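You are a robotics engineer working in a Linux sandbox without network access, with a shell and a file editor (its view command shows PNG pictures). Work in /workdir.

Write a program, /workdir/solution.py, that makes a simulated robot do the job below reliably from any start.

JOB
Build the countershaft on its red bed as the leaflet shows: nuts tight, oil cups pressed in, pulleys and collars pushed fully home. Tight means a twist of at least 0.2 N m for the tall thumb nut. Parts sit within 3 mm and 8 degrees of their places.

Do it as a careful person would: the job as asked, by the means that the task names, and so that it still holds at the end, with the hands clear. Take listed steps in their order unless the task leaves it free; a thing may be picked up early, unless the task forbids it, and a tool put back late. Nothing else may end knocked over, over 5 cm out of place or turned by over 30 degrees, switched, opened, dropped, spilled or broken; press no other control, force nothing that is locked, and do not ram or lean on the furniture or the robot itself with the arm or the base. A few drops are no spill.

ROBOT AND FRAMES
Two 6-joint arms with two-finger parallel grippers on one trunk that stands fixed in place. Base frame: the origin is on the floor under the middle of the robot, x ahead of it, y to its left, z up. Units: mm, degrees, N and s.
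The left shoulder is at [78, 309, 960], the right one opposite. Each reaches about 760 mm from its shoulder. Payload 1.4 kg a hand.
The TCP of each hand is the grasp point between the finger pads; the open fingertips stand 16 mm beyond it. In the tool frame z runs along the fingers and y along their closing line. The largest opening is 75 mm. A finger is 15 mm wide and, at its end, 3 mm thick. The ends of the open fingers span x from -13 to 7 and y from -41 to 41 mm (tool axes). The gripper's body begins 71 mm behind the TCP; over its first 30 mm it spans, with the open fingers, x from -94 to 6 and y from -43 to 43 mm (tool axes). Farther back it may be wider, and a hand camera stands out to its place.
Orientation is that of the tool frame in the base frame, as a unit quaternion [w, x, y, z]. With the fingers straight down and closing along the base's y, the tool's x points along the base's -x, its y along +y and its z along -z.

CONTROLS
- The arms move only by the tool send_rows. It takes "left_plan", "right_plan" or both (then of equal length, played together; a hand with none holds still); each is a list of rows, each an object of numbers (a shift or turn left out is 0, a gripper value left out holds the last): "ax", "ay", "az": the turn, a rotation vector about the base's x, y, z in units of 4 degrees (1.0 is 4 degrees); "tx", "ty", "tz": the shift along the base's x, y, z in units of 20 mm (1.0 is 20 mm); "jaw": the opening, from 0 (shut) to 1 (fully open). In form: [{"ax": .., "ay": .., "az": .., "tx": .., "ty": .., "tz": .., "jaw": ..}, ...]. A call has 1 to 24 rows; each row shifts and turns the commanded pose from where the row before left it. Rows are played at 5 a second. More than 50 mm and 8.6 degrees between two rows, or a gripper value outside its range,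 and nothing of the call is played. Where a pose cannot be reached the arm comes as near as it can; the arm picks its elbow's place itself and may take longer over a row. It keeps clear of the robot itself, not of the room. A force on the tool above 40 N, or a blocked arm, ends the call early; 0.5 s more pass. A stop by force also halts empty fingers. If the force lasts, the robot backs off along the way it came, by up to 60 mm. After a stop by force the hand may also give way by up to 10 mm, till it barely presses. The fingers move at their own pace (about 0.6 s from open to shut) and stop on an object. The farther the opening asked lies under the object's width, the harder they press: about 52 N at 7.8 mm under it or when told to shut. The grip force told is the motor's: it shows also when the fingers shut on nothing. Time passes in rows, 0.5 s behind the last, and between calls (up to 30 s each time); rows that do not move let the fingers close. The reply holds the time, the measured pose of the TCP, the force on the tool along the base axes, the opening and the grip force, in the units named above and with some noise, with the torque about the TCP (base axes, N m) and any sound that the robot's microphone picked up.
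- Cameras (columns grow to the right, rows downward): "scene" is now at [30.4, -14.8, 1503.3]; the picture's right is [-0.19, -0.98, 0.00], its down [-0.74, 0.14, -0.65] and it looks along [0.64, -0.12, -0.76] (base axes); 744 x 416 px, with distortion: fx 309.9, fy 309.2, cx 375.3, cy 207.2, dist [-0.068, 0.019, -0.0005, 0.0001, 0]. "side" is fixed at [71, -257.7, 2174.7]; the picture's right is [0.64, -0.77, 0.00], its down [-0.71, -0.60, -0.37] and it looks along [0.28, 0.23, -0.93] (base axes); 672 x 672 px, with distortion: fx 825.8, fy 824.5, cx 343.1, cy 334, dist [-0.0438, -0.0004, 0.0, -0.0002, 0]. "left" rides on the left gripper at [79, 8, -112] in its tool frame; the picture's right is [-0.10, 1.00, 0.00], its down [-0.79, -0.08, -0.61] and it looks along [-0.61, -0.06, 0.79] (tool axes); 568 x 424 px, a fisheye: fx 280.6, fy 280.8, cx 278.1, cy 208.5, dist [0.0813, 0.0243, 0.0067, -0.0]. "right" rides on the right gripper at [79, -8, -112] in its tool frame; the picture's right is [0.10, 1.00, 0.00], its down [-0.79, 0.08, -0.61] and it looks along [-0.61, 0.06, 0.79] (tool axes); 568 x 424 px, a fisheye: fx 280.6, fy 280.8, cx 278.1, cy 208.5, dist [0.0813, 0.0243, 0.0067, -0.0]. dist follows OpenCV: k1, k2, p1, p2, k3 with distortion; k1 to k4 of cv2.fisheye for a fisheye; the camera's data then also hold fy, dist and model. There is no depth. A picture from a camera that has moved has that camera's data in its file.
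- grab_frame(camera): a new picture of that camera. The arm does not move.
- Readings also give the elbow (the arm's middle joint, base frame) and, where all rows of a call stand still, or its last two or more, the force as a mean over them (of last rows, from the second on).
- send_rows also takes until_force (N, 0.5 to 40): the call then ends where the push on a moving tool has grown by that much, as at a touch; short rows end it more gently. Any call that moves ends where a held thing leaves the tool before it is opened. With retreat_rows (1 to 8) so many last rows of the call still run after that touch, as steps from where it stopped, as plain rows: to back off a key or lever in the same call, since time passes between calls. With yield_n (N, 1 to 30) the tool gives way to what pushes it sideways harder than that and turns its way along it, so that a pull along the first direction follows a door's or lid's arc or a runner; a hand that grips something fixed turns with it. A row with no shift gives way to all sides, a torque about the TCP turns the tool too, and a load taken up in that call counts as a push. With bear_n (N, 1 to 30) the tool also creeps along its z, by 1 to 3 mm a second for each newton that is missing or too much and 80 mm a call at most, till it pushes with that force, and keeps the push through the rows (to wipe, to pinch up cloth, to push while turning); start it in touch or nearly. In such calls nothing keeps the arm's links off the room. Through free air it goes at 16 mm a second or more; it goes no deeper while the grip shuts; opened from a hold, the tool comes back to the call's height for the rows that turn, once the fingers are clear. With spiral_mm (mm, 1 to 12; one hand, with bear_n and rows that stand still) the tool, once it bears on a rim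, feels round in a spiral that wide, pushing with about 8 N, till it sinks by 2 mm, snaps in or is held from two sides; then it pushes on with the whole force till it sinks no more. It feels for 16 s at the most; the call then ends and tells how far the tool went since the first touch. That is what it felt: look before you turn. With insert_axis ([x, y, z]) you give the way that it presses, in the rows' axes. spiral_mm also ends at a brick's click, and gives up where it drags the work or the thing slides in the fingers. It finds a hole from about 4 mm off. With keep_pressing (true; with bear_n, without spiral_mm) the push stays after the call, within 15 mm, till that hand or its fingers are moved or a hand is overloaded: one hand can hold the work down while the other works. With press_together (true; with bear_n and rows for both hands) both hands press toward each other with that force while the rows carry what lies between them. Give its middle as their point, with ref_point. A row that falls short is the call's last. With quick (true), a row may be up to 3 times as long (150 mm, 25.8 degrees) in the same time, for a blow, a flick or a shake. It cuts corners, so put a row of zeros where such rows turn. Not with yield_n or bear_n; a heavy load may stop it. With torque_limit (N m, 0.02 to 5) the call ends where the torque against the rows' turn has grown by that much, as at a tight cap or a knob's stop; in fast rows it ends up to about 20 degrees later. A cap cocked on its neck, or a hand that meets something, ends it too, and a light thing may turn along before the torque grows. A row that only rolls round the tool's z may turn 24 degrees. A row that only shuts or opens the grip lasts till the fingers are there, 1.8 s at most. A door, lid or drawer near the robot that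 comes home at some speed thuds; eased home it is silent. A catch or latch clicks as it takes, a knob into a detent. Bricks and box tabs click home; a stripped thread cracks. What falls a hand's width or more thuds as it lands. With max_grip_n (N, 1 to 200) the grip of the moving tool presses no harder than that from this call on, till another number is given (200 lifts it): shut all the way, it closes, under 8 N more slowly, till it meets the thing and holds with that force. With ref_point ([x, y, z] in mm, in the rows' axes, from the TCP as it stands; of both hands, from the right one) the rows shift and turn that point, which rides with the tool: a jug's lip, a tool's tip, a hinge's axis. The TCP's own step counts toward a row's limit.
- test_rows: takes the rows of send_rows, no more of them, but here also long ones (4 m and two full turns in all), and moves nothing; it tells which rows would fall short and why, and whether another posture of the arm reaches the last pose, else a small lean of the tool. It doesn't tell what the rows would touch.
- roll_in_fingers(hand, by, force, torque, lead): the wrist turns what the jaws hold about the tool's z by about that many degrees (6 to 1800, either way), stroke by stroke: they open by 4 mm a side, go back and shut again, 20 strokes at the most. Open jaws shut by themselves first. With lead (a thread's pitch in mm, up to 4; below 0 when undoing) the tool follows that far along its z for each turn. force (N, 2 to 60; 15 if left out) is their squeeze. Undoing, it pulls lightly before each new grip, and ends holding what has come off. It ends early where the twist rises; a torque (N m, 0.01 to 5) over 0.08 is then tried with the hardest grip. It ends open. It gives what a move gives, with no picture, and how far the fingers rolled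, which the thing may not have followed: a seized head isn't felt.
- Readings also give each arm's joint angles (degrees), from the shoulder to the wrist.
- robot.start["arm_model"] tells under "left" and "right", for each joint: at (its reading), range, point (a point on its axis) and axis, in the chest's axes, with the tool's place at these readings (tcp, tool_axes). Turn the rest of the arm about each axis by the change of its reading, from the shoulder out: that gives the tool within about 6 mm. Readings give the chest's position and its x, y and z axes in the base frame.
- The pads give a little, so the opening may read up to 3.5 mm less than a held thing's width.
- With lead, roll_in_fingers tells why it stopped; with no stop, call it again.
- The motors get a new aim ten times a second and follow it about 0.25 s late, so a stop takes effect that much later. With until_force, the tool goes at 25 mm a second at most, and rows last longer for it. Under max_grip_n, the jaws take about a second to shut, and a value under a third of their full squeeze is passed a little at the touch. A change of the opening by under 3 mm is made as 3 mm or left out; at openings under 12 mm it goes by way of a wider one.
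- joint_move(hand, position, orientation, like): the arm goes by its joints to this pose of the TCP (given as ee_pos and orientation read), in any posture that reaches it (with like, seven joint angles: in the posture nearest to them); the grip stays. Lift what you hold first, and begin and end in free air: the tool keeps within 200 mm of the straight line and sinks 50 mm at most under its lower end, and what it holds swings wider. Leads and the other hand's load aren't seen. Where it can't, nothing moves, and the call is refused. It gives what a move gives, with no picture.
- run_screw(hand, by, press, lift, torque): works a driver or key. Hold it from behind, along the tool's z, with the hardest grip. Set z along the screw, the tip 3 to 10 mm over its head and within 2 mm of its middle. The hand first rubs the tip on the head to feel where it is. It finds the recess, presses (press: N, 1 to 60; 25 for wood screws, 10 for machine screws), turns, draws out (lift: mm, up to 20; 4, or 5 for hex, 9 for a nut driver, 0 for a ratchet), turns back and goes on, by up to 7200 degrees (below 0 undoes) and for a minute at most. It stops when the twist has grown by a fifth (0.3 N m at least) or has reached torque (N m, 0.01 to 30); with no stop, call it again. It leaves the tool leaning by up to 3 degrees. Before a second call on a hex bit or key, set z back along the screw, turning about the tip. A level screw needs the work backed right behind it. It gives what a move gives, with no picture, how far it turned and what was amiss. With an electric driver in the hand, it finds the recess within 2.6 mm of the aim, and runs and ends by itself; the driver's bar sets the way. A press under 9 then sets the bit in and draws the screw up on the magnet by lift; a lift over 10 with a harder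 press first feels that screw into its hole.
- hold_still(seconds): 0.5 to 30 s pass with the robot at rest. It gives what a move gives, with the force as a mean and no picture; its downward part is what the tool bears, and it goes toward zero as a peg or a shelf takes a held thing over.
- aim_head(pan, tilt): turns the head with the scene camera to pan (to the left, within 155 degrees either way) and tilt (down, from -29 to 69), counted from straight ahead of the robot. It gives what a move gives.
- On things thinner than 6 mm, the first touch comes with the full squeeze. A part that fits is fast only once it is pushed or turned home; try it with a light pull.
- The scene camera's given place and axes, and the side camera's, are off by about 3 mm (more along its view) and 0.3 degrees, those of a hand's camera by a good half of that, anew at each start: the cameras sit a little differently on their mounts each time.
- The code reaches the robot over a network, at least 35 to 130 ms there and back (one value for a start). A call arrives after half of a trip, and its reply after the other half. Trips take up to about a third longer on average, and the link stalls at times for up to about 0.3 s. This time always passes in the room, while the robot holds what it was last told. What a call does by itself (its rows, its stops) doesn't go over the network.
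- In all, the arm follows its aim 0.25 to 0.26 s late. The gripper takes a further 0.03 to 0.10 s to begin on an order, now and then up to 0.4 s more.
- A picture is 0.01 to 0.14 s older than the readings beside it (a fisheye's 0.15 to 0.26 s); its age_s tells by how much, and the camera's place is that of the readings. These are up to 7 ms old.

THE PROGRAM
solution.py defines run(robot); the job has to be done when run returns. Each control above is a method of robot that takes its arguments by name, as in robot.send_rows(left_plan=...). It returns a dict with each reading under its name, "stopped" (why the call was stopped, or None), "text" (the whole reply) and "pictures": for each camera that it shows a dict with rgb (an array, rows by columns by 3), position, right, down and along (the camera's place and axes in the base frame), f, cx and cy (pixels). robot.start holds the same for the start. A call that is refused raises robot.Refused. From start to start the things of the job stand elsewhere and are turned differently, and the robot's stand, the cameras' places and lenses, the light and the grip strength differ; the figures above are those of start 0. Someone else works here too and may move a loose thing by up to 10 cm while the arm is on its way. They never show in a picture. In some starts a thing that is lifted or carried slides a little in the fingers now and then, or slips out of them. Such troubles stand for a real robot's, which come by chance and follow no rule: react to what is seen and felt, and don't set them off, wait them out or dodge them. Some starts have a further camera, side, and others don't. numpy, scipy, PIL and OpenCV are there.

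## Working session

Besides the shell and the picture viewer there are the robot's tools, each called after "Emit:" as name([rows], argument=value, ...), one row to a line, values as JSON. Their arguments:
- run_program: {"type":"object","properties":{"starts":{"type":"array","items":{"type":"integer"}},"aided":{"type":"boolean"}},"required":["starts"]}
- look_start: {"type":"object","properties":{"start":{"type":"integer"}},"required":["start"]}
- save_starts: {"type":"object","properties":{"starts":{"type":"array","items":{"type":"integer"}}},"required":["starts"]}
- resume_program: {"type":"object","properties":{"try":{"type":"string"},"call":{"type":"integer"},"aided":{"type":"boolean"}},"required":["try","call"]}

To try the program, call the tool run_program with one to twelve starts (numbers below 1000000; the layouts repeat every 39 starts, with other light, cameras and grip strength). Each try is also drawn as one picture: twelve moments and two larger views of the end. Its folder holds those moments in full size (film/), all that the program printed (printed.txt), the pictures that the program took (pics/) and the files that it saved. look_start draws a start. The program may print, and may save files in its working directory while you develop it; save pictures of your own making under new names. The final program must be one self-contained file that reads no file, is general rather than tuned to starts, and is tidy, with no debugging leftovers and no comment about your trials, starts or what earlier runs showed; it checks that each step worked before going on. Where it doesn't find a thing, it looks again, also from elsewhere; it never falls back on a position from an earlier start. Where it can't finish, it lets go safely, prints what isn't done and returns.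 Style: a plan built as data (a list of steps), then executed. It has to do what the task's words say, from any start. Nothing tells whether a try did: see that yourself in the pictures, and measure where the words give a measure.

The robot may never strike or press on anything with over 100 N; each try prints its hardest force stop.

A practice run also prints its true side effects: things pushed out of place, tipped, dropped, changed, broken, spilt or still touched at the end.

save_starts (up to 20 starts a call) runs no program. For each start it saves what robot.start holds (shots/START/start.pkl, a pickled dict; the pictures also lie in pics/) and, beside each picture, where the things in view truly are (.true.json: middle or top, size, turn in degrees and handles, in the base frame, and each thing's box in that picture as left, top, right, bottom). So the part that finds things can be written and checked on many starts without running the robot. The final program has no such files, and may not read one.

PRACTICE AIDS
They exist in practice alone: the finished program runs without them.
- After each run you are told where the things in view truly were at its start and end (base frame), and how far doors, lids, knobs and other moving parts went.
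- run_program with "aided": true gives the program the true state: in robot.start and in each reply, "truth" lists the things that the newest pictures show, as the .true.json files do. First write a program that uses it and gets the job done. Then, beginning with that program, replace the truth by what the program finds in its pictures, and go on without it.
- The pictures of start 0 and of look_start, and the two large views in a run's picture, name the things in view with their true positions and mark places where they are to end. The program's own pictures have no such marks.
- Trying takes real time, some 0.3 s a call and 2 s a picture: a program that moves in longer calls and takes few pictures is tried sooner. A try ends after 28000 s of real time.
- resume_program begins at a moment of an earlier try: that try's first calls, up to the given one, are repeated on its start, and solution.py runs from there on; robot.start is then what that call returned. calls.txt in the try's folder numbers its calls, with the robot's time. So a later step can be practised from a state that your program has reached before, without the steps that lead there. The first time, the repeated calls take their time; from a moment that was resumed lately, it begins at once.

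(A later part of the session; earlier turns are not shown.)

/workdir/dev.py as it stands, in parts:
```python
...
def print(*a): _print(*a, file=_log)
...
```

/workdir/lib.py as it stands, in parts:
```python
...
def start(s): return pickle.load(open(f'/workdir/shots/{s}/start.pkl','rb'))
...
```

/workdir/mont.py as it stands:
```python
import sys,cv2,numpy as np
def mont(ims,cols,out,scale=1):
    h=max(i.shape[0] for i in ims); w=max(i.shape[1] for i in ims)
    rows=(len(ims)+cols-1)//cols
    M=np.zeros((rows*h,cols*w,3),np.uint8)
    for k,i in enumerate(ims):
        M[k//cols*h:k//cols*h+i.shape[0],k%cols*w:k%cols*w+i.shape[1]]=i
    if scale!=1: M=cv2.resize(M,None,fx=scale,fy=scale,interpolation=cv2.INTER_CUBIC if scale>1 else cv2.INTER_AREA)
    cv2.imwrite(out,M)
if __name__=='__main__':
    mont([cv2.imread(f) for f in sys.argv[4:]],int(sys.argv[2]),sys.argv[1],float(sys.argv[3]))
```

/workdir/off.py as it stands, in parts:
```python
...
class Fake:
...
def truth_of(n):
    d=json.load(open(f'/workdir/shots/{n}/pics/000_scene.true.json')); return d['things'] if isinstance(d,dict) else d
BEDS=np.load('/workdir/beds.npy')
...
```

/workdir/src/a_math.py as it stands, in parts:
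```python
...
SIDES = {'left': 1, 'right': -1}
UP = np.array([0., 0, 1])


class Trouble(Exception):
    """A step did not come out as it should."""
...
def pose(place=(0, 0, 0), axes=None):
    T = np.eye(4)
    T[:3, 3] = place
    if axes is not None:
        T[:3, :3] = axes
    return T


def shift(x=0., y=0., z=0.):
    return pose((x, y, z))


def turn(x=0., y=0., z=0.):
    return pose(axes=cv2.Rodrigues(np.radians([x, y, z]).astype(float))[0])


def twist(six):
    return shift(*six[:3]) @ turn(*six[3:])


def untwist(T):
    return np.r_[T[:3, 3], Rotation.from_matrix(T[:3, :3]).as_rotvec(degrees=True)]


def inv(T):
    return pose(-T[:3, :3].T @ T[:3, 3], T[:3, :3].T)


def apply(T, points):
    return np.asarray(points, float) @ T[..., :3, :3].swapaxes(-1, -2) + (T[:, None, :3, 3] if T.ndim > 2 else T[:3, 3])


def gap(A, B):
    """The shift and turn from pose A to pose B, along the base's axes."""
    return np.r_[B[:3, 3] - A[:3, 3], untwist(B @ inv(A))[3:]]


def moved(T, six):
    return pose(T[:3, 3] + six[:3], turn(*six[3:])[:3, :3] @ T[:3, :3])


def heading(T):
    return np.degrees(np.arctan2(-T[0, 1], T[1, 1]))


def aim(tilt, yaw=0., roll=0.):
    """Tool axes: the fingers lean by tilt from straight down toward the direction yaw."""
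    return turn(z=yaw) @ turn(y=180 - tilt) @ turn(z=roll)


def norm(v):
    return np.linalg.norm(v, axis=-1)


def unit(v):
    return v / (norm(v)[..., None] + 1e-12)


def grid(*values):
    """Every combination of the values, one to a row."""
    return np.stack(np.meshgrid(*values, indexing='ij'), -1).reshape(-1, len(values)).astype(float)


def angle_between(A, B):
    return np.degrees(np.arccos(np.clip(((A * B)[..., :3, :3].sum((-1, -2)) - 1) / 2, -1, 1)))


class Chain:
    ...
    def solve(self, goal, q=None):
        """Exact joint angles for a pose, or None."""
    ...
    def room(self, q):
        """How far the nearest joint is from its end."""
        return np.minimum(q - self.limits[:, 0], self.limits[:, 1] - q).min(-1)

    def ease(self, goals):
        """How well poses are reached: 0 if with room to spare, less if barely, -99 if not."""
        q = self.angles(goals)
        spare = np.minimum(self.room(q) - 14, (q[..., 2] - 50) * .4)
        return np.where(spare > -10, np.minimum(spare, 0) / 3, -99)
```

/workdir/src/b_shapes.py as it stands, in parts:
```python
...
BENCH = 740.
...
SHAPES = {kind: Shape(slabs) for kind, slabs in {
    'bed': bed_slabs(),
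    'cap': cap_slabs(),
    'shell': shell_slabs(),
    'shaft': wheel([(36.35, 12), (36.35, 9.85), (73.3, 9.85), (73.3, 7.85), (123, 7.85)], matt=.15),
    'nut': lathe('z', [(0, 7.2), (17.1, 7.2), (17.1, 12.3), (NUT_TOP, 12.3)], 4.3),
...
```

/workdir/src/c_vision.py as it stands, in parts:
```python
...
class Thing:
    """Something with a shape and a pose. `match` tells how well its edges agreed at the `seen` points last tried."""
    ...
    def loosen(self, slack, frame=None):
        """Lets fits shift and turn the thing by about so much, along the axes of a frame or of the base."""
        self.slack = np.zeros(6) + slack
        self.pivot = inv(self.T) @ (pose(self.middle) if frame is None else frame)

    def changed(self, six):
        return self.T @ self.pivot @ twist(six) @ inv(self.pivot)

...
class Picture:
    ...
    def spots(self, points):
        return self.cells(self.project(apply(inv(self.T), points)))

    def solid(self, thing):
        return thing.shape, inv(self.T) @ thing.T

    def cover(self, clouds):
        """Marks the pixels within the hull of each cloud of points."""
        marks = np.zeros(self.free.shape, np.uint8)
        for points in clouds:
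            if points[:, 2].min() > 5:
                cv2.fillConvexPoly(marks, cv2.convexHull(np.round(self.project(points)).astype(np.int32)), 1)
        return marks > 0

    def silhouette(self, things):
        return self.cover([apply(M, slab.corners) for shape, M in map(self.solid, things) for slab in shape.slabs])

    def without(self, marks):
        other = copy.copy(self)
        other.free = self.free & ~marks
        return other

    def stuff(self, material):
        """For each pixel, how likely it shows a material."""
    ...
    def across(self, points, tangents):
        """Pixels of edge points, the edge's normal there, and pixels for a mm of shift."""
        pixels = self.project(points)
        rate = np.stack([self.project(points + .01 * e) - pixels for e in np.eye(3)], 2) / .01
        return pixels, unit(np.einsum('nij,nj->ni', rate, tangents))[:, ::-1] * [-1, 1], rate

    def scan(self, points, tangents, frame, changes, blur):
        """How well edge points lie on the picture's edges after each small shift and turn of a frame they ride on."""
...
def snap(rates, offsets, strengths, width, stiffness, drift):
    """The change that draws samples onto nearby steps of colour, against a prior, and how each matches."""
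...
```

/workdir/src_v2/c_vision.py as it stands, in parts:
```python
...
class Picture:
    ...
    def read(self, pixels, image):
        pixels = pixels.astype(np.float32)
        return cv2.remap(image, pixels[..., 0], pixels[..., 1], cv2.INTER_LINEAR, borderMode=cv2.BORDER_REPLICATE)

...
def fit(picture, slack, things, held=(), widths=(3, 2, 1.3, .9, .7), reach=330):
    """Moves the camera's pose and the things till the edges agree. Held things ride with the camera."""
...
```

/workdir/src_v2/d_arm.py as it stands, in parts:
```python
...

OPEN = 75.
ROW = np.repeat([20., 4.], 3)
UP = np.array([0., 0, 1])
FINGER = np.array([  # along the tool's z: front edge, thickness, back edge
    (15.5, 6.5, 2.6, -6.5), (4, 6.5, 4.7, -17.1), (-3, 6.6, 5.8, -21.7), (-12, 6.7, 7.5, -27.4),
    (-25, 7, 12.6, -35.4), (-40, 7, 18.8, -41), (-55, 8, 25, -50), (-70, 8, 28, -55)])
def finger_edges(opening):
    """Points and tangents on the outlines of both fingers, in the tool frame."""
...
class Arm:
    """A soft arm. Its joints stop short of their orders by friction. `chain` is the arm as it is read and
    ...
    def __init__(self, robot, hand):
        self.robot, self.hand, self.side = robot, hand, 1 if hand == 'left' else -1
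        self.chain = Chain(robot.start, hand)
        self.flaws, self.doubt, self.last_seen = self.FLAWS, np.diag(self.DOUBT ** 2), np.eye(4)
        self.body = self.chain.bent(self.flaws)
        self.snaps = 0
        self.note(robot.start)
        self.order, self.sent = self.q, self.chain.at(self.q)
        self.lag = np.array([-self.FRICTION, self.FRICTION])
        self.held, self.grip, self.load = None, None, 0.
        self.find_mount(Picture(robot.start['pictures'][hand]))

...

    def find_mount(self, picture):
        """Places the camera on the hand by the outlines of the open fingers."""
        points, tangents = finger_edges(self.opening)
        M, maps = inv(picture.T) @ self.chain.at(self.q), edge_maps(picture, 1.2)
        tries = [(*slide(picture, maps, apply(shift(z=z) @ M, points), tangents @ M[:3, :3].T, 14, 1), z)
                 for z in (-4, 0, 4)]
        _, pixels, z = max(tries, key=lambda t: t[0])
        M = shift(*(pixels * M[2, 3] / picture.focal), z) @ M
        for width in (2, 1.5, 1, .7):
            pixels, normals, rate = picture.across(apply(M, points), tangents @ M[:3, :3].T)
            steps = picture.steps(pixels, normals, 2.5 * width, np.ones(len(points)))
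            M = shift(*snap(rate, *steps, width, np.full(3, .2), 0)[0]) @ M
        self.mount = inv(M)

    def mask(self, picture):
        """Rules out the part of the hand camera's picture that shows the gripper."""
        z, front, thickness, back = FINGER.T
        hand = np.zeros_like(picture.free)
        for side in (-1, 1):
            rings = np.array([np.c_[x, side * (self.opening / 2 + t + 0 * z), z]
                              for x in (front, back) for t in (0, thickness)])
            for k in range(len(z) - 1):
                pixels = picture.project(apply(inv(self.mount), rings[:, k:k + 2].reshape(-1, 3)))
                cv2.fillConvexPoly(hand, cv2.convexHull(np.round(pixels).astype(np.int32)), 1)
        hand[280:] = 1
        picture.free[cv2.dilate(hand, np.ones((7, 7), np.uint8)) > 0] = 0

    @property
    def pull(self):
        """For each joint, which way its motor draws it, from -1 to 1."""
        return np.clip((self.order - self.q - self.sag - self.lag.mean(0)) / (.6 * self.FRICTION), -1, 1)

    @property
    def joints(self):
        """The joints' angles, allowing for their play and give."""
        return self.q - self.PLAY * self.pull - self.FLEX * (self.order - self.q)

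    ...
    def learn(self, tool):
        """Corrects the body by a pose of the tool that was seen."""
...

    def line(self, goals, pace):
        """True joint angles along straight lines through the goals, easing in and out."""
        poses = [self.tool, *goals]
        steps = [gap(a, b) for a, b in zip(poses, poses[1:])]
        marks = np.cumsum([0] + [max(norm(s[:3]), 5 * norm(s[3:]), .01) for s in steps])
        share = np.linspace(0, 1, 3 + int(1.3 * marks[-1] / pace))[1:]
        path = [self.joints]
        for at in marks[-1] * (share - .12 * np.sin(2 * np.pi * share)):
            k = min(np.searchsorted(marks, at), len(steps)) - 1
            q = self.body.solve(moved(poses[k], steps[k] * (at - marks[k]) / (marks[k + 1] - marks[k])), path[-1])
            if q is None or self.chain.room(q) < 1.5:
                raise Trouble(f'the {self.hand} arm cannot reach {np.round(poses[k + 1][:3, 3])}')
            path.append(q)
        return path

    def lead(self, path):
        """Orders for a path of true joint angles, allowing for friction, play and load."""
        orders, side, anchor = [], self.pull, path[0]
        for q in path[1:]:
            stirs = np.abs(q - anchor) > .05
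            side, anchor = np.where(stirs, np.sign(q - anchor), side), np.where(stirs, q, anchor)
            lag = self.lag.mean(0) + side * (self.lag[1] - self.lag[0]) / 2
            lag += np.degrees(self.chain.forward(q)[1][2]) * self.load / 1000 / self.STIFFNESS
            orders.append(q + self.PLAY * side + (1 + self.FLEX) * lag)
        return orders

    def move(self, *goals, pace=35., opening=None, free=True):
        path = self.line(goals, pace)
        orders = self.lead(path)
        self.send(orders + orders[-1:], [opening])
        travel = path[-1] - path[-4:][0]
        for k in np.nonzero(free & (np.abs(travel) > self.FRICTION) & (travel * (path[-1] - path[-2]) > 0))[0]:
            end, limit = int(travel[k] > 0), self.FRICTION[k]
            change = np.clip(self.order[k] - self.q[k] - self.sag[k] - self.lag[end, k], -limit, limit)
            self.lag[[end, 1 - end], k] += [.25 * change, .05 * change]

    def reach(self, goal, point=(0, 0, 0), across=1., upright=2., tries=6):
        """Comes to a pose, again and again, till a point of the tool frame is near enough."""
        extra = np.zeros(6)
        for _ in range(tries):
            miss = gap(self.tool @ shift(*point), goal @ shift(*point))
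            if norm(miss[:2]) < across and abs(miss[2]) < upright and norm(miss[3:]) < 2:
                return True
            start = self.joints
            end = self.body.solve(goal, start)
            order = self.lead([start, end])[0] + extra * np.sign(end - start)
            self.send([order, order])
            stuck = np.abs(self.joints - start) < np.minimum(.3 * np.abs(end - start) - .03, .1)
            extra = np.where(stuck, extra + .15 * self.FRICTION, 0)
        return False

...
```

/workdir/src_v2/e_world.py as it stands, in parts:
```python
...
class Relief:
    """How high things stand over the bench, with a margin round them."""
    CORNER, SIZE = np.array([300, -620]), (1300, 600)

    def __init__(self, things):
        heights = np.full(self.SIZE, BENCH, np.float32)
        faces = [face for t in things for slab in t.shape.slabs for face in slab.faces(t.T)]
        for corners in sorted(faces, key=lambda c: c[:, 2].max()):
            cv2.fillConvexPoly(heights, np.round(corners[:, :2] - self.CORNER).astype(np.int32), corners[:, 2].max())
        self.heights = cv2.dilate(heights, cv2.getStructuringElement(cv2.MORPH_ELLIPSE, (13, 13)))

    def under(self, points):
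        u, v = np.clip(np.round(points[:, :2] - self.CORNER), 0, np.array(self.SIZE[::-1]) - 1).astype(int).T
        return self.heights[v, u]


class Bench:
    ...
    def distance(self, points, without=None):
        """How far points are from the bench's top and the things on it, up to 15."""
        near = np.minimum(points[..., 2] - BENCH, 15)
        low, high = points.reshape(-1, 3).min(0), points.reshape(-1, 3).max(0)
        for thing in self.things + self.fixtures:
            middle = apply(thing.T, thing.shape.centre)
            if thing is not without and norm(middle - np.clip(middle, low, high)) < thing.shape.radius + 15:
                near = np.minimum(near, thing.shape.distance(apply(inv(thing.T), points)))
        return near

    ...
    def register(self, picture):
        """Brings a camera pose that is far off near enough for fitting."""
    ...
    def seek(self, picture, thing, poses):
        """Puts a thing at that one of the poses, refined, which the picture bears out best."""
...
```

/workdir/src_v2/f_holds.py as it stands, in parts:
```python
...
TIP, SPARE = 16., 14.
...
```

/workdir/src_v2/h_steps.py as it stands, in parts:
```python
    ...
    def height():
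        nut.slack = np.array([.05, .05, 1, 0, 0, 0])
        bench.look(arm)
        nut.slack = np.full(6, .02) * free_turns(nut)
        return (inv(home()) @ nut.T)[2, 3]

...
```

```bash
cd /workdir; python3 - <<'E'
s=open('src/a_math.py').read()
s=s.replace("""0 if with room to spare, less if barely, -99 if not.""","""0 if with room to spare, less if barely, NEVER if not.""")
s=s.replace("np.minimum(spare, 0) / 3, -99)","np.minimum(spare, 0) / 3, NEVER)")
s=s.replace("UP = np.array([0., 0, 1])\n","UP = np.array([0., 0, 1])\nNEVER = -np.inf\n")
open('src/a_math.py','w').write(s)

s=open('src/d_arm.py').read()
s=s.replace("UP = np.array([0., 0, 1])\n","")
s=s.replace("OPEN = 75.\n","OPEN, TIP, PAD = 75., 16., 11.\n")
s=s.replace("self.robot, self.hand, self.side = robot, hand, 1 if hand == 'left' else -1","self.robot, self.hand, self.side = robot, hand, SIDES[hand]")
s=s.replace("        self.snaps = 0\n","        self.snaps, self.trained = 0, False\n")
s=s.replace("self.held, self.grip, self.load = None, None, 0.","self.held, self.grip, self.source, self.load = None, None, None, 0.")
a=s.index("    def find_mount"); b=s.index("    @property\n    def pull")
s=s[:a]+'''    def find_mount(self, picture):
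        """Places the camera on the hand by the outlines of the open fingers."""
        M = inv(picture.T) @ self.chain.at(self.q)
        points, tangents = finger_edges(self.opening)
        tangents = tangents @ M[:3, :3].T
        changes = grid(np.arange(-7, 7.1, .5), np.arange(-7, 7.1, .5), (-4, 0, 4), [0], [0], [0])
        M = twist(changes[picture.scan(apply(M, points), tangents, np.eye(4), changes, 1.2).argmax()]) @ M
        for width in (2, 1.5, 1, .7):
            pixels, normals, rate = picture.across(apply(M, points), tangents)
            steps = picture.steps(pixels, normals, 2.5 * width, np.ones(len(points)))
            M = shift(*snap((normals[:, None] @ rate)[:, 0], *steps, width, np.full(3, .2), 0)[0]) @ M
        self.mount = inv(M)

    def view(self):
        """A new picture of the hand's camera: with the fingers ruled out, and with only the gripper's body."""
        picture = Picture(self.robot.grab_frame(camera=self.hand)['pictures'][self.hand])
        picture.T, picture.free[277:] = self.tool @ self.mount, False
        z, front, thickness, back = FINGER.T
        sections = [np.array([np.c_[x, side * (self.opening / 2 + t), z] for x in (front, back) for t in (0 * z, thickness)])
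                    for side in (-1, 1)]
        fingers = picture.cover([apply(inv(self.mount), s[:, k:k + 2].reshape(-1, 3)) for s in sections for k in range(len(z) - 1)])
        return picture.without(ndimage.maximum_filter(fingers, 7)), picture

    @property
    def pads(self):
        """A frame between the pads, with y along their closing line and x level."""
        tool = self.tool
        level = unit(np.cross(tool[:3, 1], UP))
        return pose(apply(tool, (0, 0, PAD)), np.c_[level, tool[:3, 1], np.cross(level, tool[:3, 1])])

    @property
    def carried(self):
        """The pose of the held thing."""
        return self.tool @ self.grip

'''+s[b:]
a=s.index("    def line(self"); b=s.index("    def lead(self")
s=s[:a]+'''    def trace(self, poses):
        """True joint angles from here through the poses."""
        path = [self.joints]
        for T in poses:
            path.append(self.body.solve(T, path[-1]))
            if path[-1] is None or self.chain.room(path[-1]) < 1.5:
                raise Trouble(f'the {self.hand} arm cannot reach {np.round(T[:3, 3])}')
        return path

    def line(self, goals, pace):
        """Poses along straight lines through the goals, easing in and out."""
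        poses = [self.tool, *goals]
        steps = [gap(a, b) for a, b in zip(poses, poses[1:])]
        marks = np.cumsum([0] + [max(norm(s[:3]), 5 * norm(s[3:]), .01) for s in steps])
        share = np.linspace(0, 1, 3 + int(1.3 * marks[-1] / pace))[1:]
        for at in marks[-1] * (share - .12 * np.sin(2 * np.pi * share)):
            k = min(np.searchsorted(marks, at), len(steps)) - 1
            yield moved(poses[k], steps[k] * (at - marks[k]) / (marks[k + 1] - marks[k]))

'''+s[b:]
s=s.replace("        path = self.line(goals, pace)\n","        path = self.trace(self.line(goals, pace))\n")
s=s.replace("""            start = self.joints
            end = self.body.solve(goal, start)
""","""            start, end = self.trace([goal])
""")
open('src/d_arm.py','w').write(s)
E
git mv 2>/dev/null; rm src/e_world.py src/f_holds.py
cat > src/e_kinds.py <<'E'


# ---------------------------------------------------------------- how the parts lie and how they are held

# `twins` turn a thing into itself. `kit` lists how it is laid out: its attitude, its height over the ground and
# what holds it there. `rests` list how else it may lie: its attitude, and the turns from there at which it may
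# be let go to end up so.
Kind = collections.namedtuple('Kind', 'material twins kit weight holds rests', defaults=(0, (), ()))
Hold = collections.namedtuple('Hold', 'cost width T')
LEVEL, ROUND = np.eye(4), range(-180, 180, 5)


def about(axis, angles):
    return np.array([turn(**{axis: a}) for a in angles])


def pinch(point, axes, short=0.):
    """The tool's pose with its fingertips so far short of a point."""
    return shift(*point) @ axes @ shift(z=-TIP - short)


def fan(width, point, short, cost=0., tilts=ROUND, yaw=0.):
    """Holds that lean more or less about the closing line."""
    return [Hold(cost, width, pinch(point, aim(t, yaw), short)) for t in tilts]


def stem(material, weight, width, height, holder, lift, lean):
    """A round part that stands upright and is held by its head."""
    rests = [(turn(x=90), about('x', (-30, 0, 30))), (turn(x=lean), []), (turn(x=180), about('x', (-25, 0)))]
    return Kind(material, about('z', range(0, 360, 15)), [(LEVEL, lift, holder)], weight,
                fan(width, (0, 0, height), -5) + fan(width, (0, 0, height), -2.5, 2), rests)


def ring(kind, material, weight, short):
    """A ring that stands on its edge and is held by its faces, or else by its rim."""
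    radius, half, _ = SHAPES[kind].corners.max(0)
    holds = fan(2 * half, (0, 0, 0), short, tilts=(0, 5)) if short else []
    for depth, cost in ((10, 0), (5, 1), (2.5, 3))[half < 8:]:
        holds += fan(2 * radius, (0, half - 1.2, 0), -depth, cost + 8 * bool(short), range(0, 181, 10), -90)
    return Kind(material, WHEEL, [(LEVEL, .3, 'chocks')], weight, holds, [(turn(x=90), about('x', (0, 20)))])


HALF_TURN = about('z', (0, 180))
WHEEL = (about('y', range(0, 360, 10))[:, None] @ HALF_TURN).reshape(-1, 4, 4)
KINDS = {
    'bed': Kind('red', HALF_TURN, [(LEVEL, 0, None)]),
    'tray': Kind('wood', HALF_TURN, [(LEVEL, 0, None)]),
    'rest': Kind('wood', HALF_TURN, [(LEVEL, 0, None)]),
    'shell': Kind('bronze', HALF_TURN, [(LEVEL, 4.4, 'blocks'), (turn(y=180), 0, None)], .3,
                  fan(34.8, (0, 0, -13), -.5, tilts=range(-90, 91, 3)) + fan(34.8, (0, 0, 0), 13.2, tilts=range(117, 244, 3))
                  + fan(35, (0, 0, -2), -5, 6, yaw=90),
                  [(LEVEL, about('y', (0, 50, 95))), (turn(y=180), about('y', (0, 35))), (turn(x=90), about('x', (-12, 0, 12)))]),
    'cap': Kind('red', HALF_TURN, [(LEVEL, 0, None)], 1.2,
                fan(28, (0, 0, 0), 19.5, tilts=range(-69, 70, 3)) + fan(28, (0, 0, 19), -4, 4),
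                [(LEVEL, [LEVEL]), (turn(x=90), []), (turn(y=180), [])]),
    'shaft': Kind('steel', WHEEL, [(LEVEL, 10.5, None)], 5, fan(24, (0, 0, 0), -8, tilts=range(-45, 46, 15), yaw=90),
                  [(LEVEL, [])]),
    'nut': stem('black', .4, 24.6, 23, 'peg', 0, 73.4),
    'oil cup': stem('brass', .2, 16.5, 20, 'socket', 2, 80),
    'spacer': ring('spacer', 'brass', .3, None),
    'collar': ring('collar', 'black', .5, 9.8),
    'vee pulley': ring('vee pulley', 'steel', 2.5, 11.5),
    'flanged pulley': ring('flanged pulley', 'steel', 3.2, 11.5),
}


def standing(kind, axes, lift=0.):
    """The pose of a thing in an attitude with its middle over the origin and its lowest point at a height."""
    x, y, _ = apply(axes, SHAPES[kind].centre)
    return shift(-x, -y, lift - apply(axes, SHAPES[kind].corners)[:, 2].min()) @ axes


def headings(kind, axes, step):
    """The turns about the upright that make a thing in an attitude look different."""
    turns = []
    for yaw in about('z', np.arange(-90, 270, step)):
        if all(angle_between(yaw @ axes, other @ axes @ KINDS[kind].twins).min() > 6 for other in turns):
            turns.append(yaw)
    return turns
E
cat > src/f_world.py <<'E'


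# ---------------------------------------------------------------- the bench as it is known

STILL = (.15, .15, 0, 0, 0, .1)
FURNITURE = {'bed': 1, 'tray': 2, 'rest': 1}
WORK_AREA = (395, 770), (-420, 500)


class Relief:
    """How high things stand over the bench, with a margin round them."""
    CORNER, SIZE = np.array([300, -620]), (1300, 600)

    def __init__(self, things, margin=0):
        heights = np.full(self.SIZE, BENCH, np.float32)
        faces = [face for t in things for slab in t.shape.slabs for face in slab.faces(t.T)]
        for corners in sorted(faces, key=lambda c: c[:, 2].max()):
            cv2.fillConvexPoly(heights, np.round(corners[:, :2] - self.CORNER).astype(np.int32), corners[:, 2].max())
        self.heights = cv2.dilate(heights, cv2.getStructuringElement(cv2.MORPH_ELLIPSE, (2 * margin + 1,) * 2))

    def under(self, points):
        u, v = np.clip(np.round(points[..., :2] - self.CORNER), 0, np.array(self.SIZE[::-1]) - 1).astype(int).T
        return self.heights[v, u].T

    def chart(self, step):
        """The points of the work area, by x and y."""
        x, y = (np.arange(*limits, step) for limits in WORK_AREA)
        flat = grid(x, y)
        return np.c_[flat, self.under(flat)].reshape(len(x), len(y), 3)


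class Bench:
    def __init__(self, robot):
        self.robot = robot
        self.arms = {hand: Arm(robot, hand) for hand in SIDES}
        self.things, self.holders, self.placed, self.busy = [], [], {}, None

    def all(self, *kinds):
        return [t for t in self.things if t.kind in kinds]

    def loose(self):
        return [t for t in self.things if t.kind not in FURNITURE and t not in self.placed.values()]

    def distance(self, points, without=None):
        """How far points are from the bench's top and the things on it, up to 15."""
        near = np.minimum(points[..., 2] - BENCH, 15)
        for thing in self.things + self.holders:
            corners = apply(thing.T, thing.shape.corners)
            close = ((points > corners.min(0) - 15) & (points < corners.max(0) + 15)).all(-1) & (thing is not without)
            near[close] = np.minimum(near[close], thing.shape.distance(apply(inv(thing.T), points[close])))
        return near

    def near(self, point, reach, without=None):
        return [t for t in self.things if t is not without and norm(t.middle - point) < t.shape.radius + reach]

    def blockers(self, picture, thing):
        return [picture.solid(t) for t in self.near(thing.middle, thing.shape.radius + 70, thing)]

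    def look(self, arm, slid=(.1, .1, .3, .1, .3, .1)):
        """Takes a picture with the hand's camera, and corrects the arm's body, the things and the grip by it."""
        picture, bare = arm.view()
        things = self.near(picture.T[:3, 3], 330)
        held = [(arm.held.shape, inv(arm.mount) @ arm.grip)] if arm.held else []
        results = [(.5, picture.T, [t.T for t in things])]
        for wide in (False, True)[not arm.trained:]:
            if things and results[-1][0] < .62 or len(results) == 1 and things:
                self.settle(picture, things, results[0])
                if wide:
                    register(picture, things)
                match = fit(picture, things, held, (2, 2, 2, .6, .6, .6))
                jump = gap(arm.tool, picture.T @ inv(arm.mount))
                likely = not arm.trained or norm(jump[:3]) < 12 and norm(jump[3:]) < 2.5
                results.append((match * likely, picture.T, [t.T for t in things]))
        best = max(results, key=lambda r: r[0])
        self.settle(picture, things, best)
        picture.match = best[0] * (best is not results[0])
        if picture.match:
            arm.learn(picture.T @ inv(arm.mount))
        if arm.held:
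            bare.T = picture.T
            self.check_grip(arm, bare, slid)
        return picture

    @staticmethod
    def settle(picture, things, result):
        _, picture.T, poses = result
        for thing, T in zip(things, poses):
            thing.T = T

    def check_grip(self, arm, picture, slack):
        """Fits the held thing, which can only slide and turn between the pads."""
        thing, tool = arm.held, picture.T @ inv(arm.mount)
        thing.T = tool @ arm.grip
        thing.loosen(slack, tool @ inv(arm.tool) @ arm.pads)
        blockers, before = self.blockers(picture, thing), copy.copy(thing)
        fit(picture, [thing], blockers, widths=(1.3, .9, .7))
        if self.distance(apply(thing.T, thing.shape.corners)).min() > 2:
            before.slack = np.array([.3, .1, 1, .1, 1.5, .1])
            guesses = [copy.copy(before) for _ in range(7)]
            for guess, angle in zip(guesses, range(-18, 19, 6)):
                guess.T = before.changed([0, 0, 0, 0, angle, 0])
            changes = grid(range(-4, 5), [0], range(-12, 3), [0], (-2, 0, 2), [0])
            other = max(seek(picture, guesses, changes, blockers), key=lambda t: t.match)
            print('    grip', round(thing.match, 2), round(other.match, 2), untwist(inv(before.T @ before.pivot) @ other.T @ before.pivot).round(1))  #D
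            if other.match > thing.match + .1:
                thing.T, thing.match = other.T, other.match
        arm.grip = inv(tool) @ thing.T

    def colour(self, picture, kind, without=None):
        """How likely each pixel shows a kind's material and none of the other known things."""
        material = KINDS[kind].material
        known = [t for t in self.things if t is not without and (t.kind not in FURNITURE or KINDS[t.kind].material == material)]
        open_ = picture.free & ~picture.silhouette(known)
        return picture.stuff(material) * open_, open_

    def detect(self, picture, kind, ways, count=5):
        """Things of a kind that the picture shows besides the known ones, lying in one of the ways: each with its
        evidence and its holder."""
        colour, open_ = self.colour(picture, kind)
        ground = Relief([] if kind in FURNITURE else self.all(*FURNITURE)).chart(3)
        radius, found = SHAPES[kind].radius, []
        over = ground + np.ptp(SHAPES[kind].corners, axis=0).min() * (.2 if kind in FURNITURE else .7) * UP
        density = ndimage.gaussian_filter(colour[picture.spots(over.reshape(-1, 3))].reshape(over.shape[:2]), radius / 8)
        peaks = (density == ndimage.maximum_filter(density, int(radius / 2))) & (density > .06)
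        span = np.linspace(-1, 1, 21) * (9 + radius / 4)
        changes = grid(span, span, [0], [0], [0], np.linspace(-6, 6, 3 if radius < 50 else 9))
        for point in ground[peaks][np.argsort(-density[peaks])[:count]]:
            for axes, lift, holder in ways:
                guesses = [Thing(kind, shift(*point) @ yaw @ standing(kind, axes, lift), (2, 2, 0, 0, 0, 4))
                           for yaw in headings(kind, axes, 15)]
                for thing in seek(picture, guesses, changes, self.blockers(picture, guesses[0]), 2):
                    found.append((evidence(picture, thing, colour, open_), thing, holder))
        return found


def evidence(picture, thing, colour, open_):
    """How well a thing's edges and colour agree with a picture, up to 2; None if too little of it is in view."""
    own = picture.silhouette([thing])
    if open_[own].sum() < .6 * own.sum() + 30 or picture.free[picture.spots(thing.shape.corners @ thing.T[:3, :3].T + thing.T[:3, 3])].mean() < .7:
        return 0.
    around = ndimage.maximum_filter(own, 13)
    thing.overlap = 2 * colour[own].sum() / (open_[own].sum() + colour[around].sum())
    return thing.match + thing.overlap
E
cat > t.py <<'E'
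from off import *
import time
for n in [int(a) for a in sys.argv[1:]] or range(0,40):
    b=Bench(Fake(n)); p=Picture(b.robot.start['pictures']['scene']); t0=time.time(); out=[]
    tr=[t for t in truth_of(n) if 'stepped' in t['name']][0]
    for kind,cnt in FURNITURE.items():
        f=sorted(b.detect(p,kind,KINDS[kind].kit),key=lambda f:-f[0]); got=[]
        for e,t,h in f:
            if all(norm(t.middle-o.middle)>60 for _,o in got): got.append((e,t))
        for e,t in got[:cnt]:
            ref={'bed':BEDS[n],'rest':[*tr['centre'][:2],tr['yaw']+90],'tray':[570,280 if t.T[1,3]>0 else -220,0]}[kind]
            d=np.r_[t.T[:2,3],heading(t.T)]-ref; d[2]=(d[2]+90)%180-90
            out.append('%s %.2f/%.2f %s'%(kind,e,t.match,d.round(0))); b.things.append(t)
        out.append('(%.2f)'%(got[cnt][0] if len(got)>cnt else 0))
    print(n,'%.1fs'%(time.time()-t0),*out)
E
mkdir -p hold; mv src/g_moves.py src/h_steps.py src/j_plan.py hold/; python3 t.py 0 1 2 3 4 5
```

```text
Traceback (most recent call last):
  File "/workdir/t.py", line 1, in <module>
    from off import *
  File "/workdir/off.py", line 1, in <module>
    from lib import *
  File "/workdir/lib.py", line 2, in <module>
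    exec(''.join(open(f).read() for f in sorted(glob.glob('/workdir/src/[a-x]_*.py'))))
    ~~~~^^^^^^^^^^^^^^^^^^^^^^^^^^^^^^^^^^^^^^^^^^^^^^^^^^^^^^^^^^^^^^^^^^^^^^^^^^^^^^^
  File "<string>", line 880, in <module>
  File "<string>", line 858, in ring
TypeError: slice indices must be integers or None or have an __index__ method
```

```bash
cd /workdir; ls src hold; sed -i 's/\[half < 8:\]/[int(half < 8):]/' src/e_kinds.py; python3 t.py 0 1 2 3 4 5
```

```text
hold:
g_moves.py
h_steps.py
j_plan.py

src:
a_math.py
b_shapes.py
c_vision.py
d_arm.py
e_kinds.py
f_world.py
0 0.6s bed 1.75/0.84 [3. 4. 0.] (0.62) tray 1.70/0.84 [2. 4. 0.] tray 1.70/0.82 [3. 4. 0.] (0.00) rest 1.31/0.68 [2. 5. 0.] (0.00)
1 0.5s bed 1.68/0.78 [2. 6. 0.] (0.00) tray 1.70/0.83 [2. 5. 0.] tray 1.65/0.80 [ 1.  5. -0.] (0.00) rest 1.33/0.68 [2. 5. 0.] (0.00)
2 0.7s bed 1.69/0.78 [ 9.  2. -0.] (0.00) tray 1.68/0.80 [7. 4. 0.] tray 0.81/0.44 [-47.   1.  -1.] (0.64) rest 1.35/0.68 [7. 3. 0.] (0.74)
3 0.7s bed 1.70/0.79 [8. 0. 0.] (0.63) tray 1.76/0.90 [ 6. -2. -0.] tray 1.71/0.84 [7. 1. 0.] (0.00) rest 1.31/0.67 [ 6. -1. -0.] (0.00)
4 0.9s bed 1.75/0.83 [ 3.  1. -0.] (0.60) tray 1.75/0.89 [ 2. -1. -0.] tray 1.72/0.84 [3. 1. 0.] (0.00) rest 1.31/0.66 [2. 1. 0.] (0.00)
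5 0.7s bed 1.63/0.73 [ 1. -3. -0.] (0.00) tray 1.72/0.84 [ 1. -2.  0.] tray 0.97/0.48 [-52.  -3.  -0.] (0.00) rest 1.35/0.70 [ 1. -2.  0.] (0.51)
```

```bash
cd /workdir; python3 t.py | cut -c1-200; python3 mont.py v/m.jpg 2 1 shots/2/pics/000_scene.png shots/5/pics/000_scene.png
```

```text
0 0.7s bed 1.75/0.84 [3. 4. 0.] (0.62) tray 1.70/0.84 [2. 4. 0.] tray 1.70/0.82 [3. 4. 0.] (0.00) rest 1.31/0.68 [2. 5. 0.] (0.00)
1 0.7s bed 1.68/0.78 [2. 6. 0.] (0.00) tray 1.70/0.83 [2. 5. 0.] tray 1.65/0.80 [ 1.  5. -0.] (0.00) rest 1.33/0.68 [2. 5. 0.] (0.00)
2 0.9s bed 1.69/0.78 [ 9.  2. -0.] (0.00) tray 1.68/0.80 [7. 4. 0.] tray 0.81/0.44 [-47.   1.  -1.] (0.64) rest 1.35/0.68 [7. 3. 0.] (0.74)
3 0.6s bed 1.70/0.79 [8. 0. 0.] (0.63) tray 1.76/0.90 [ 6. -2. -0.] tray 1.71/0.84 [7. 1. 0.] (0.00) rest 1.31/0.67 [ 6. -1. -0.] (0.00)
4 0.7s bed 1.75/0.83 [ 3.  1. -0.] (0.60) tray 1.75/0.89 [ 2. -1. -0.] tray 1.72/0.84 [3. 1. 0.] (0.00) rest 1.31/0.66 [2. 1. 0.] (0.00)
5 0.6s bed 1.63/0.73 [ 1. -3. -0.] (0.00) tray 1.72/0.84 [ 1. -2.  0.] tray 0.97/0.48 [-52.  -3.  -0.] (0.00) rest 1.35/0.70 [ 1. -2.  0.] (0.51)
6 0.7s bed 1.70/0.79 [7. 2. 0.] (0.00) tray 1.76/0.90 [ 5.  1. -0.] tray 1.67/0.80 [6. 2. 0.] (0.00) rest 1.37/0.71 [ 5.  2. -0.] (0.00)
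7 0.7s bed 1.60/0.71 [ 2.  1. -0.] (0.59) tray 1.68/0.81 [2. 1. 0.] tray 1.40/0.76 [ 1.  1. -0.] (0.77) rest 1.28/0.66 [1. 1. 1.] (0.00)
8 0.6s bed 1.63/0.71 [ 9. -1. -1.] (0.62) tray 1.74/0.85 [ 8.  1. -0.] tray 1.72/0.86 [ 5. -4. -0.] (0.00) rest 1.24/0.60 [ 5. -1.  1.] (0.00)
9 0.7s bed 1.65/0.73 [8. 0. 0.] (0.61) tray 1.72/0.84 [8. 2. 0.] tray 0.86/0.45 [68. -1.  0.] (0.62) rest 1.30/0.56 [ -18. -244.   -8.] (1.22)
10 0.7s bed 1.68/0.76 [ 8.  1. -0.] (0.58) tray 1.69/0.83 [ 3. -2. -0.] tray 1.66/0.78 [ 7.  5. -0.] (0.00) rest 1.32/0.67 [5. 2. 0.] (0.00)
11 0.8s bed 1.71/0.80 [ 3. -3.  0.] (0.61) tray 1.74/0.88 [ 3. -4. -0.] tray 1.69/0.81 [ 4. -3.  0.] (0.00) rest 1.35/0.72 [ 3. -3. -0.] (0.00)
12 0.6s bed 1.70/0.79 [ 6. -2. -1.] (0.00) tray 1.70/0.82 [ 6. -1.  0.] tray 1.54/0.80 [ 4. -2. -0.] (0.00) rest 1.41/0.76 [ 5. -1. -0.] (0.00)
13 0.6s bed 1.64/0.73 [6. 7. 0.] (0.00) tray 1.72/0.85 [5. 4. 0.] tray 1.67/0.78 [ 4. 11.  0.] (0.00) rest 1.32/0.67 [5. 7. 0.] (0.00)
14 0.7s bed 1.70/0.80 [-2.  0. -0.] (0.60) tray 1.69/0.83 [-4. -1. -0.] tray 1.68/0.81 [1. 3. 1.] (0.00) rest 1.25/0.64 [-4.  0.  0.] (0.00)
15 0.7s bed 1.65/0.75 [0. 5. 1.] (0.55) tray 1.72/0.84 [0. 8. 0.] tray 1.72/0.87 [6. 5. 1.] (0.00) rest 1.30/0.67 [-0.  6. -0.] (0.00)
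16 0.8s bed 1.67/0.77 [-0. -2. -0.] (0.59) tray 1.71/0.86 [-4. -2. -0.] tray 1.70/0.82 [ 0. -0. -0.] (0.00) rest 1.21/0.60 [-4. -0.  1.] (0.00)
17 0.9s bed 1.68/0.77 [ 2.  6. -0.] (0.62) tray 1.70/0.83 [1. 8. 0.] tray 0.91/0.47 [61.  5.  0.] (0.00) rest 1.32/0.69 [1. 5. 0.] (1.14)
18 0.7s bed 1.60/0.70 [ 7. -1.  0.] (0.62) tray 1.71/0.83 [6. 1. 0.] tray 0.85/0.45 [74. -2.  0.] (0.68) rest 1.31/0.68 [ 6. -1. -0.] (1.25)
19 0.9s bed 1.68/0.77 [-2.  1.  0.] (0.63) tray 1.68/0.82 [-2.  1.  0.] tray 1.66/0.79 [-2.  1.  0.] (0.00) rest 1.32/0.67 [-1.  1.  0.] (0.00)
20 0.7s bed 1.71/0.79 [ 7. -2.  0.] (0.65) tray 1.70/0.84 [ 5. -5. -0.] tray 1.70/0.82 [ 5. -1.  0.] (0.00) rest 1.32/0.67 [ 4. -2.  0.] (0.00)
21 0.6s bed 1.72/0.82 [-1. -5. -0.] (0.62) tray 1.72/0.87 [-0. -7.  0.] tray 1.66/0.80 [-3. -6.  0.] (0.00) rest 1.24/0.60 [-4. -6.  2.] (0.00)
22 0.6s bed 1.68/0.77 [-5. -1. -0.] (0.00) tray 1.71/0.84 [-2. -1.  1.] tray 1.69/0.83 [-1.  0.  0.] (0.00) rest 1.42/0.75 [-5. -0.  0.] (0.00)
23 0.9s bed 1.70/0.79 [3. 4. 1.] (0.61) tray 1.67/0.80 [2. 3. 0.] tray 1.45/0.76 [ 4.  2. -1.] (0.83) rest 1.30/0.64 [ 2.  4. -0.] (0.00)
24 0.8s bed 1.66/0.76 [-7. -2. -0.] (0.55) tray 1.63/0.75 [-6. -2. -0.] tray 1.57/0.72 [-2. -3.  1.] (0.00) rest 0.93/0.42 [-33.  28.   1.] (0.00)
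25 0.6s bed 1.68/0.76 [3. 2. 0.] (0.00) tray 1.73/0.85 [ 3.  3. -0.] tray 1.52/0.81 [ 2. -6. -1.] (0.00) rest 1.36/0.72 [ 1.  1. -0.] (0.00)
26 0.8s bed 1.72/0.81 [4. 4. 0.] (0.58) tray 1.71/0.85 [11.  2.  0.] tray 1.67/0.80 [ 3.  3. -1.] (0.00) rest 1.29/0.68 [ 4.  2. -0.] (0.00)
27 0.7s bed 1.69/0.77 [ 5.  6. -0.] (0.00) tray 1.70/0.82 [3. 8. 0.] tray 0.86/0.46 [64.  3.  0.] (0.67) rest 1.32/0.67 [3. 5. 0.] (1.28)
28 0.7s bed 1.72/0.82 [1. 1. 1.] (0.59) tray 1.74/0.89 [ 8. -6.  1.] tray 1.72/0.83 [-1.  0.  1.] (0.00) rest 1.30/0.67 [-0. -1.  0.] (0.00)
29 0.8s bed 1.70/0.78 [-3.  2. -0.] (0.00) tray 1.67/0.80 [-3.  1. -0.] tray 0.89/0.46 [52. -0. -1.] (0.69) rest 1.36/0.72 [-4.  2.  0.] (0.59)
30 0.8s bed 1.69/0.78 [-4.  2. -0.] (0.59) tray 1.56/0.70 [-2. -1.  0.] tray 1.38/0.69 [2. 5. 0.] (0.00) rest 1.35/0.72 [-2.  3. -0.] (0.00)
31 0.7s bed 1.66/0.76 [3. 0. 0.] (0.59) tray 1.74/0.88 [ 2. -2. -0.] tray 1.71/0.83 [1. 1. 0.] (0.00) rest 1.29/0.66 [ 1. -1. -0.] (0.00)
32 0.7s bed 1.64/0.76 [-4.  4.  0.] (0.61) tray 1.63/0.77 [-4.  2.  0.] tray 1.61/0.76 [-4.  5.  0.] (0.00) rest 1.33/0.70 [-4.  4. -0.] (0.00)
33 0.8s bed 1.67/0.76 [ 3.  3. -0.] (0.59) tray 1.73/0.87 [ 2.  2. -0.] tray 1.70/0.83 [2. 4. 0.] (0.00) rest 1.40/0.76 [ 2.  3. -0.] (0.00)
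34 0.8s bed 1.74/0.84 [ 3. -5. -0.] (0.60) tray 1.73/0.88 [13. -4. -1.] tray 1.69/0.82 [ 3. -5.  0.] (0.00) rest 1.34/0.69 [ 3. -5.  0.] (0.00)
35 0.7s bed 1.65/0.74 [2. 1. 0.] (0.00) tray 1.69/0.82 [0. 2. 0.] tray 0.97/0.46 [53. -1.  0.] (0.75) rest 1.23/0.54 [ -33. -261.  -17.] (1.14)
36 0.7s bed 1.68/0.79 [ 1.  0. -0.] (0.65) tray 1.71/0.86 [ 4. -0. -0.] tray 1.67/0.80 [0. 1. 0.] (0.00) rest 1.36/0.73 [1. 1. 0.] (0.00)
37 0.8s bed 1.66/0.75 [ 2.  2. -1.] (0.60) tray 1.66/0.80 [3. 1. 0.] tray 1.63/0.78 [ 2. -2.  1.] (0.00) rest 1.37/0.72 [2. 1. 0.] (0.00)
38 0.9s bed 1.67/0.77 [-2. -1. -0.] (0.58) tray 1.66/0.78 [-2. -2.  0.] tray 0.97/0.50 [62. -3. -1.] (0.00) rest 1.29/0.66 [-2. -0. -0.] (0.95)Traceback (most recent call last):
  File "/workdir/t.py", line 11, in <module>
    ref={'bed':BEDS[n],'rest':[*tr['centre'][:2],tr['yaw']+90],'tray':[570,280 if t.T[1,3]>0 else -220,0]}[kind]
               ~~~~^^^
IndexError: index 39 is out of bounds for axis 0 with size 39
```

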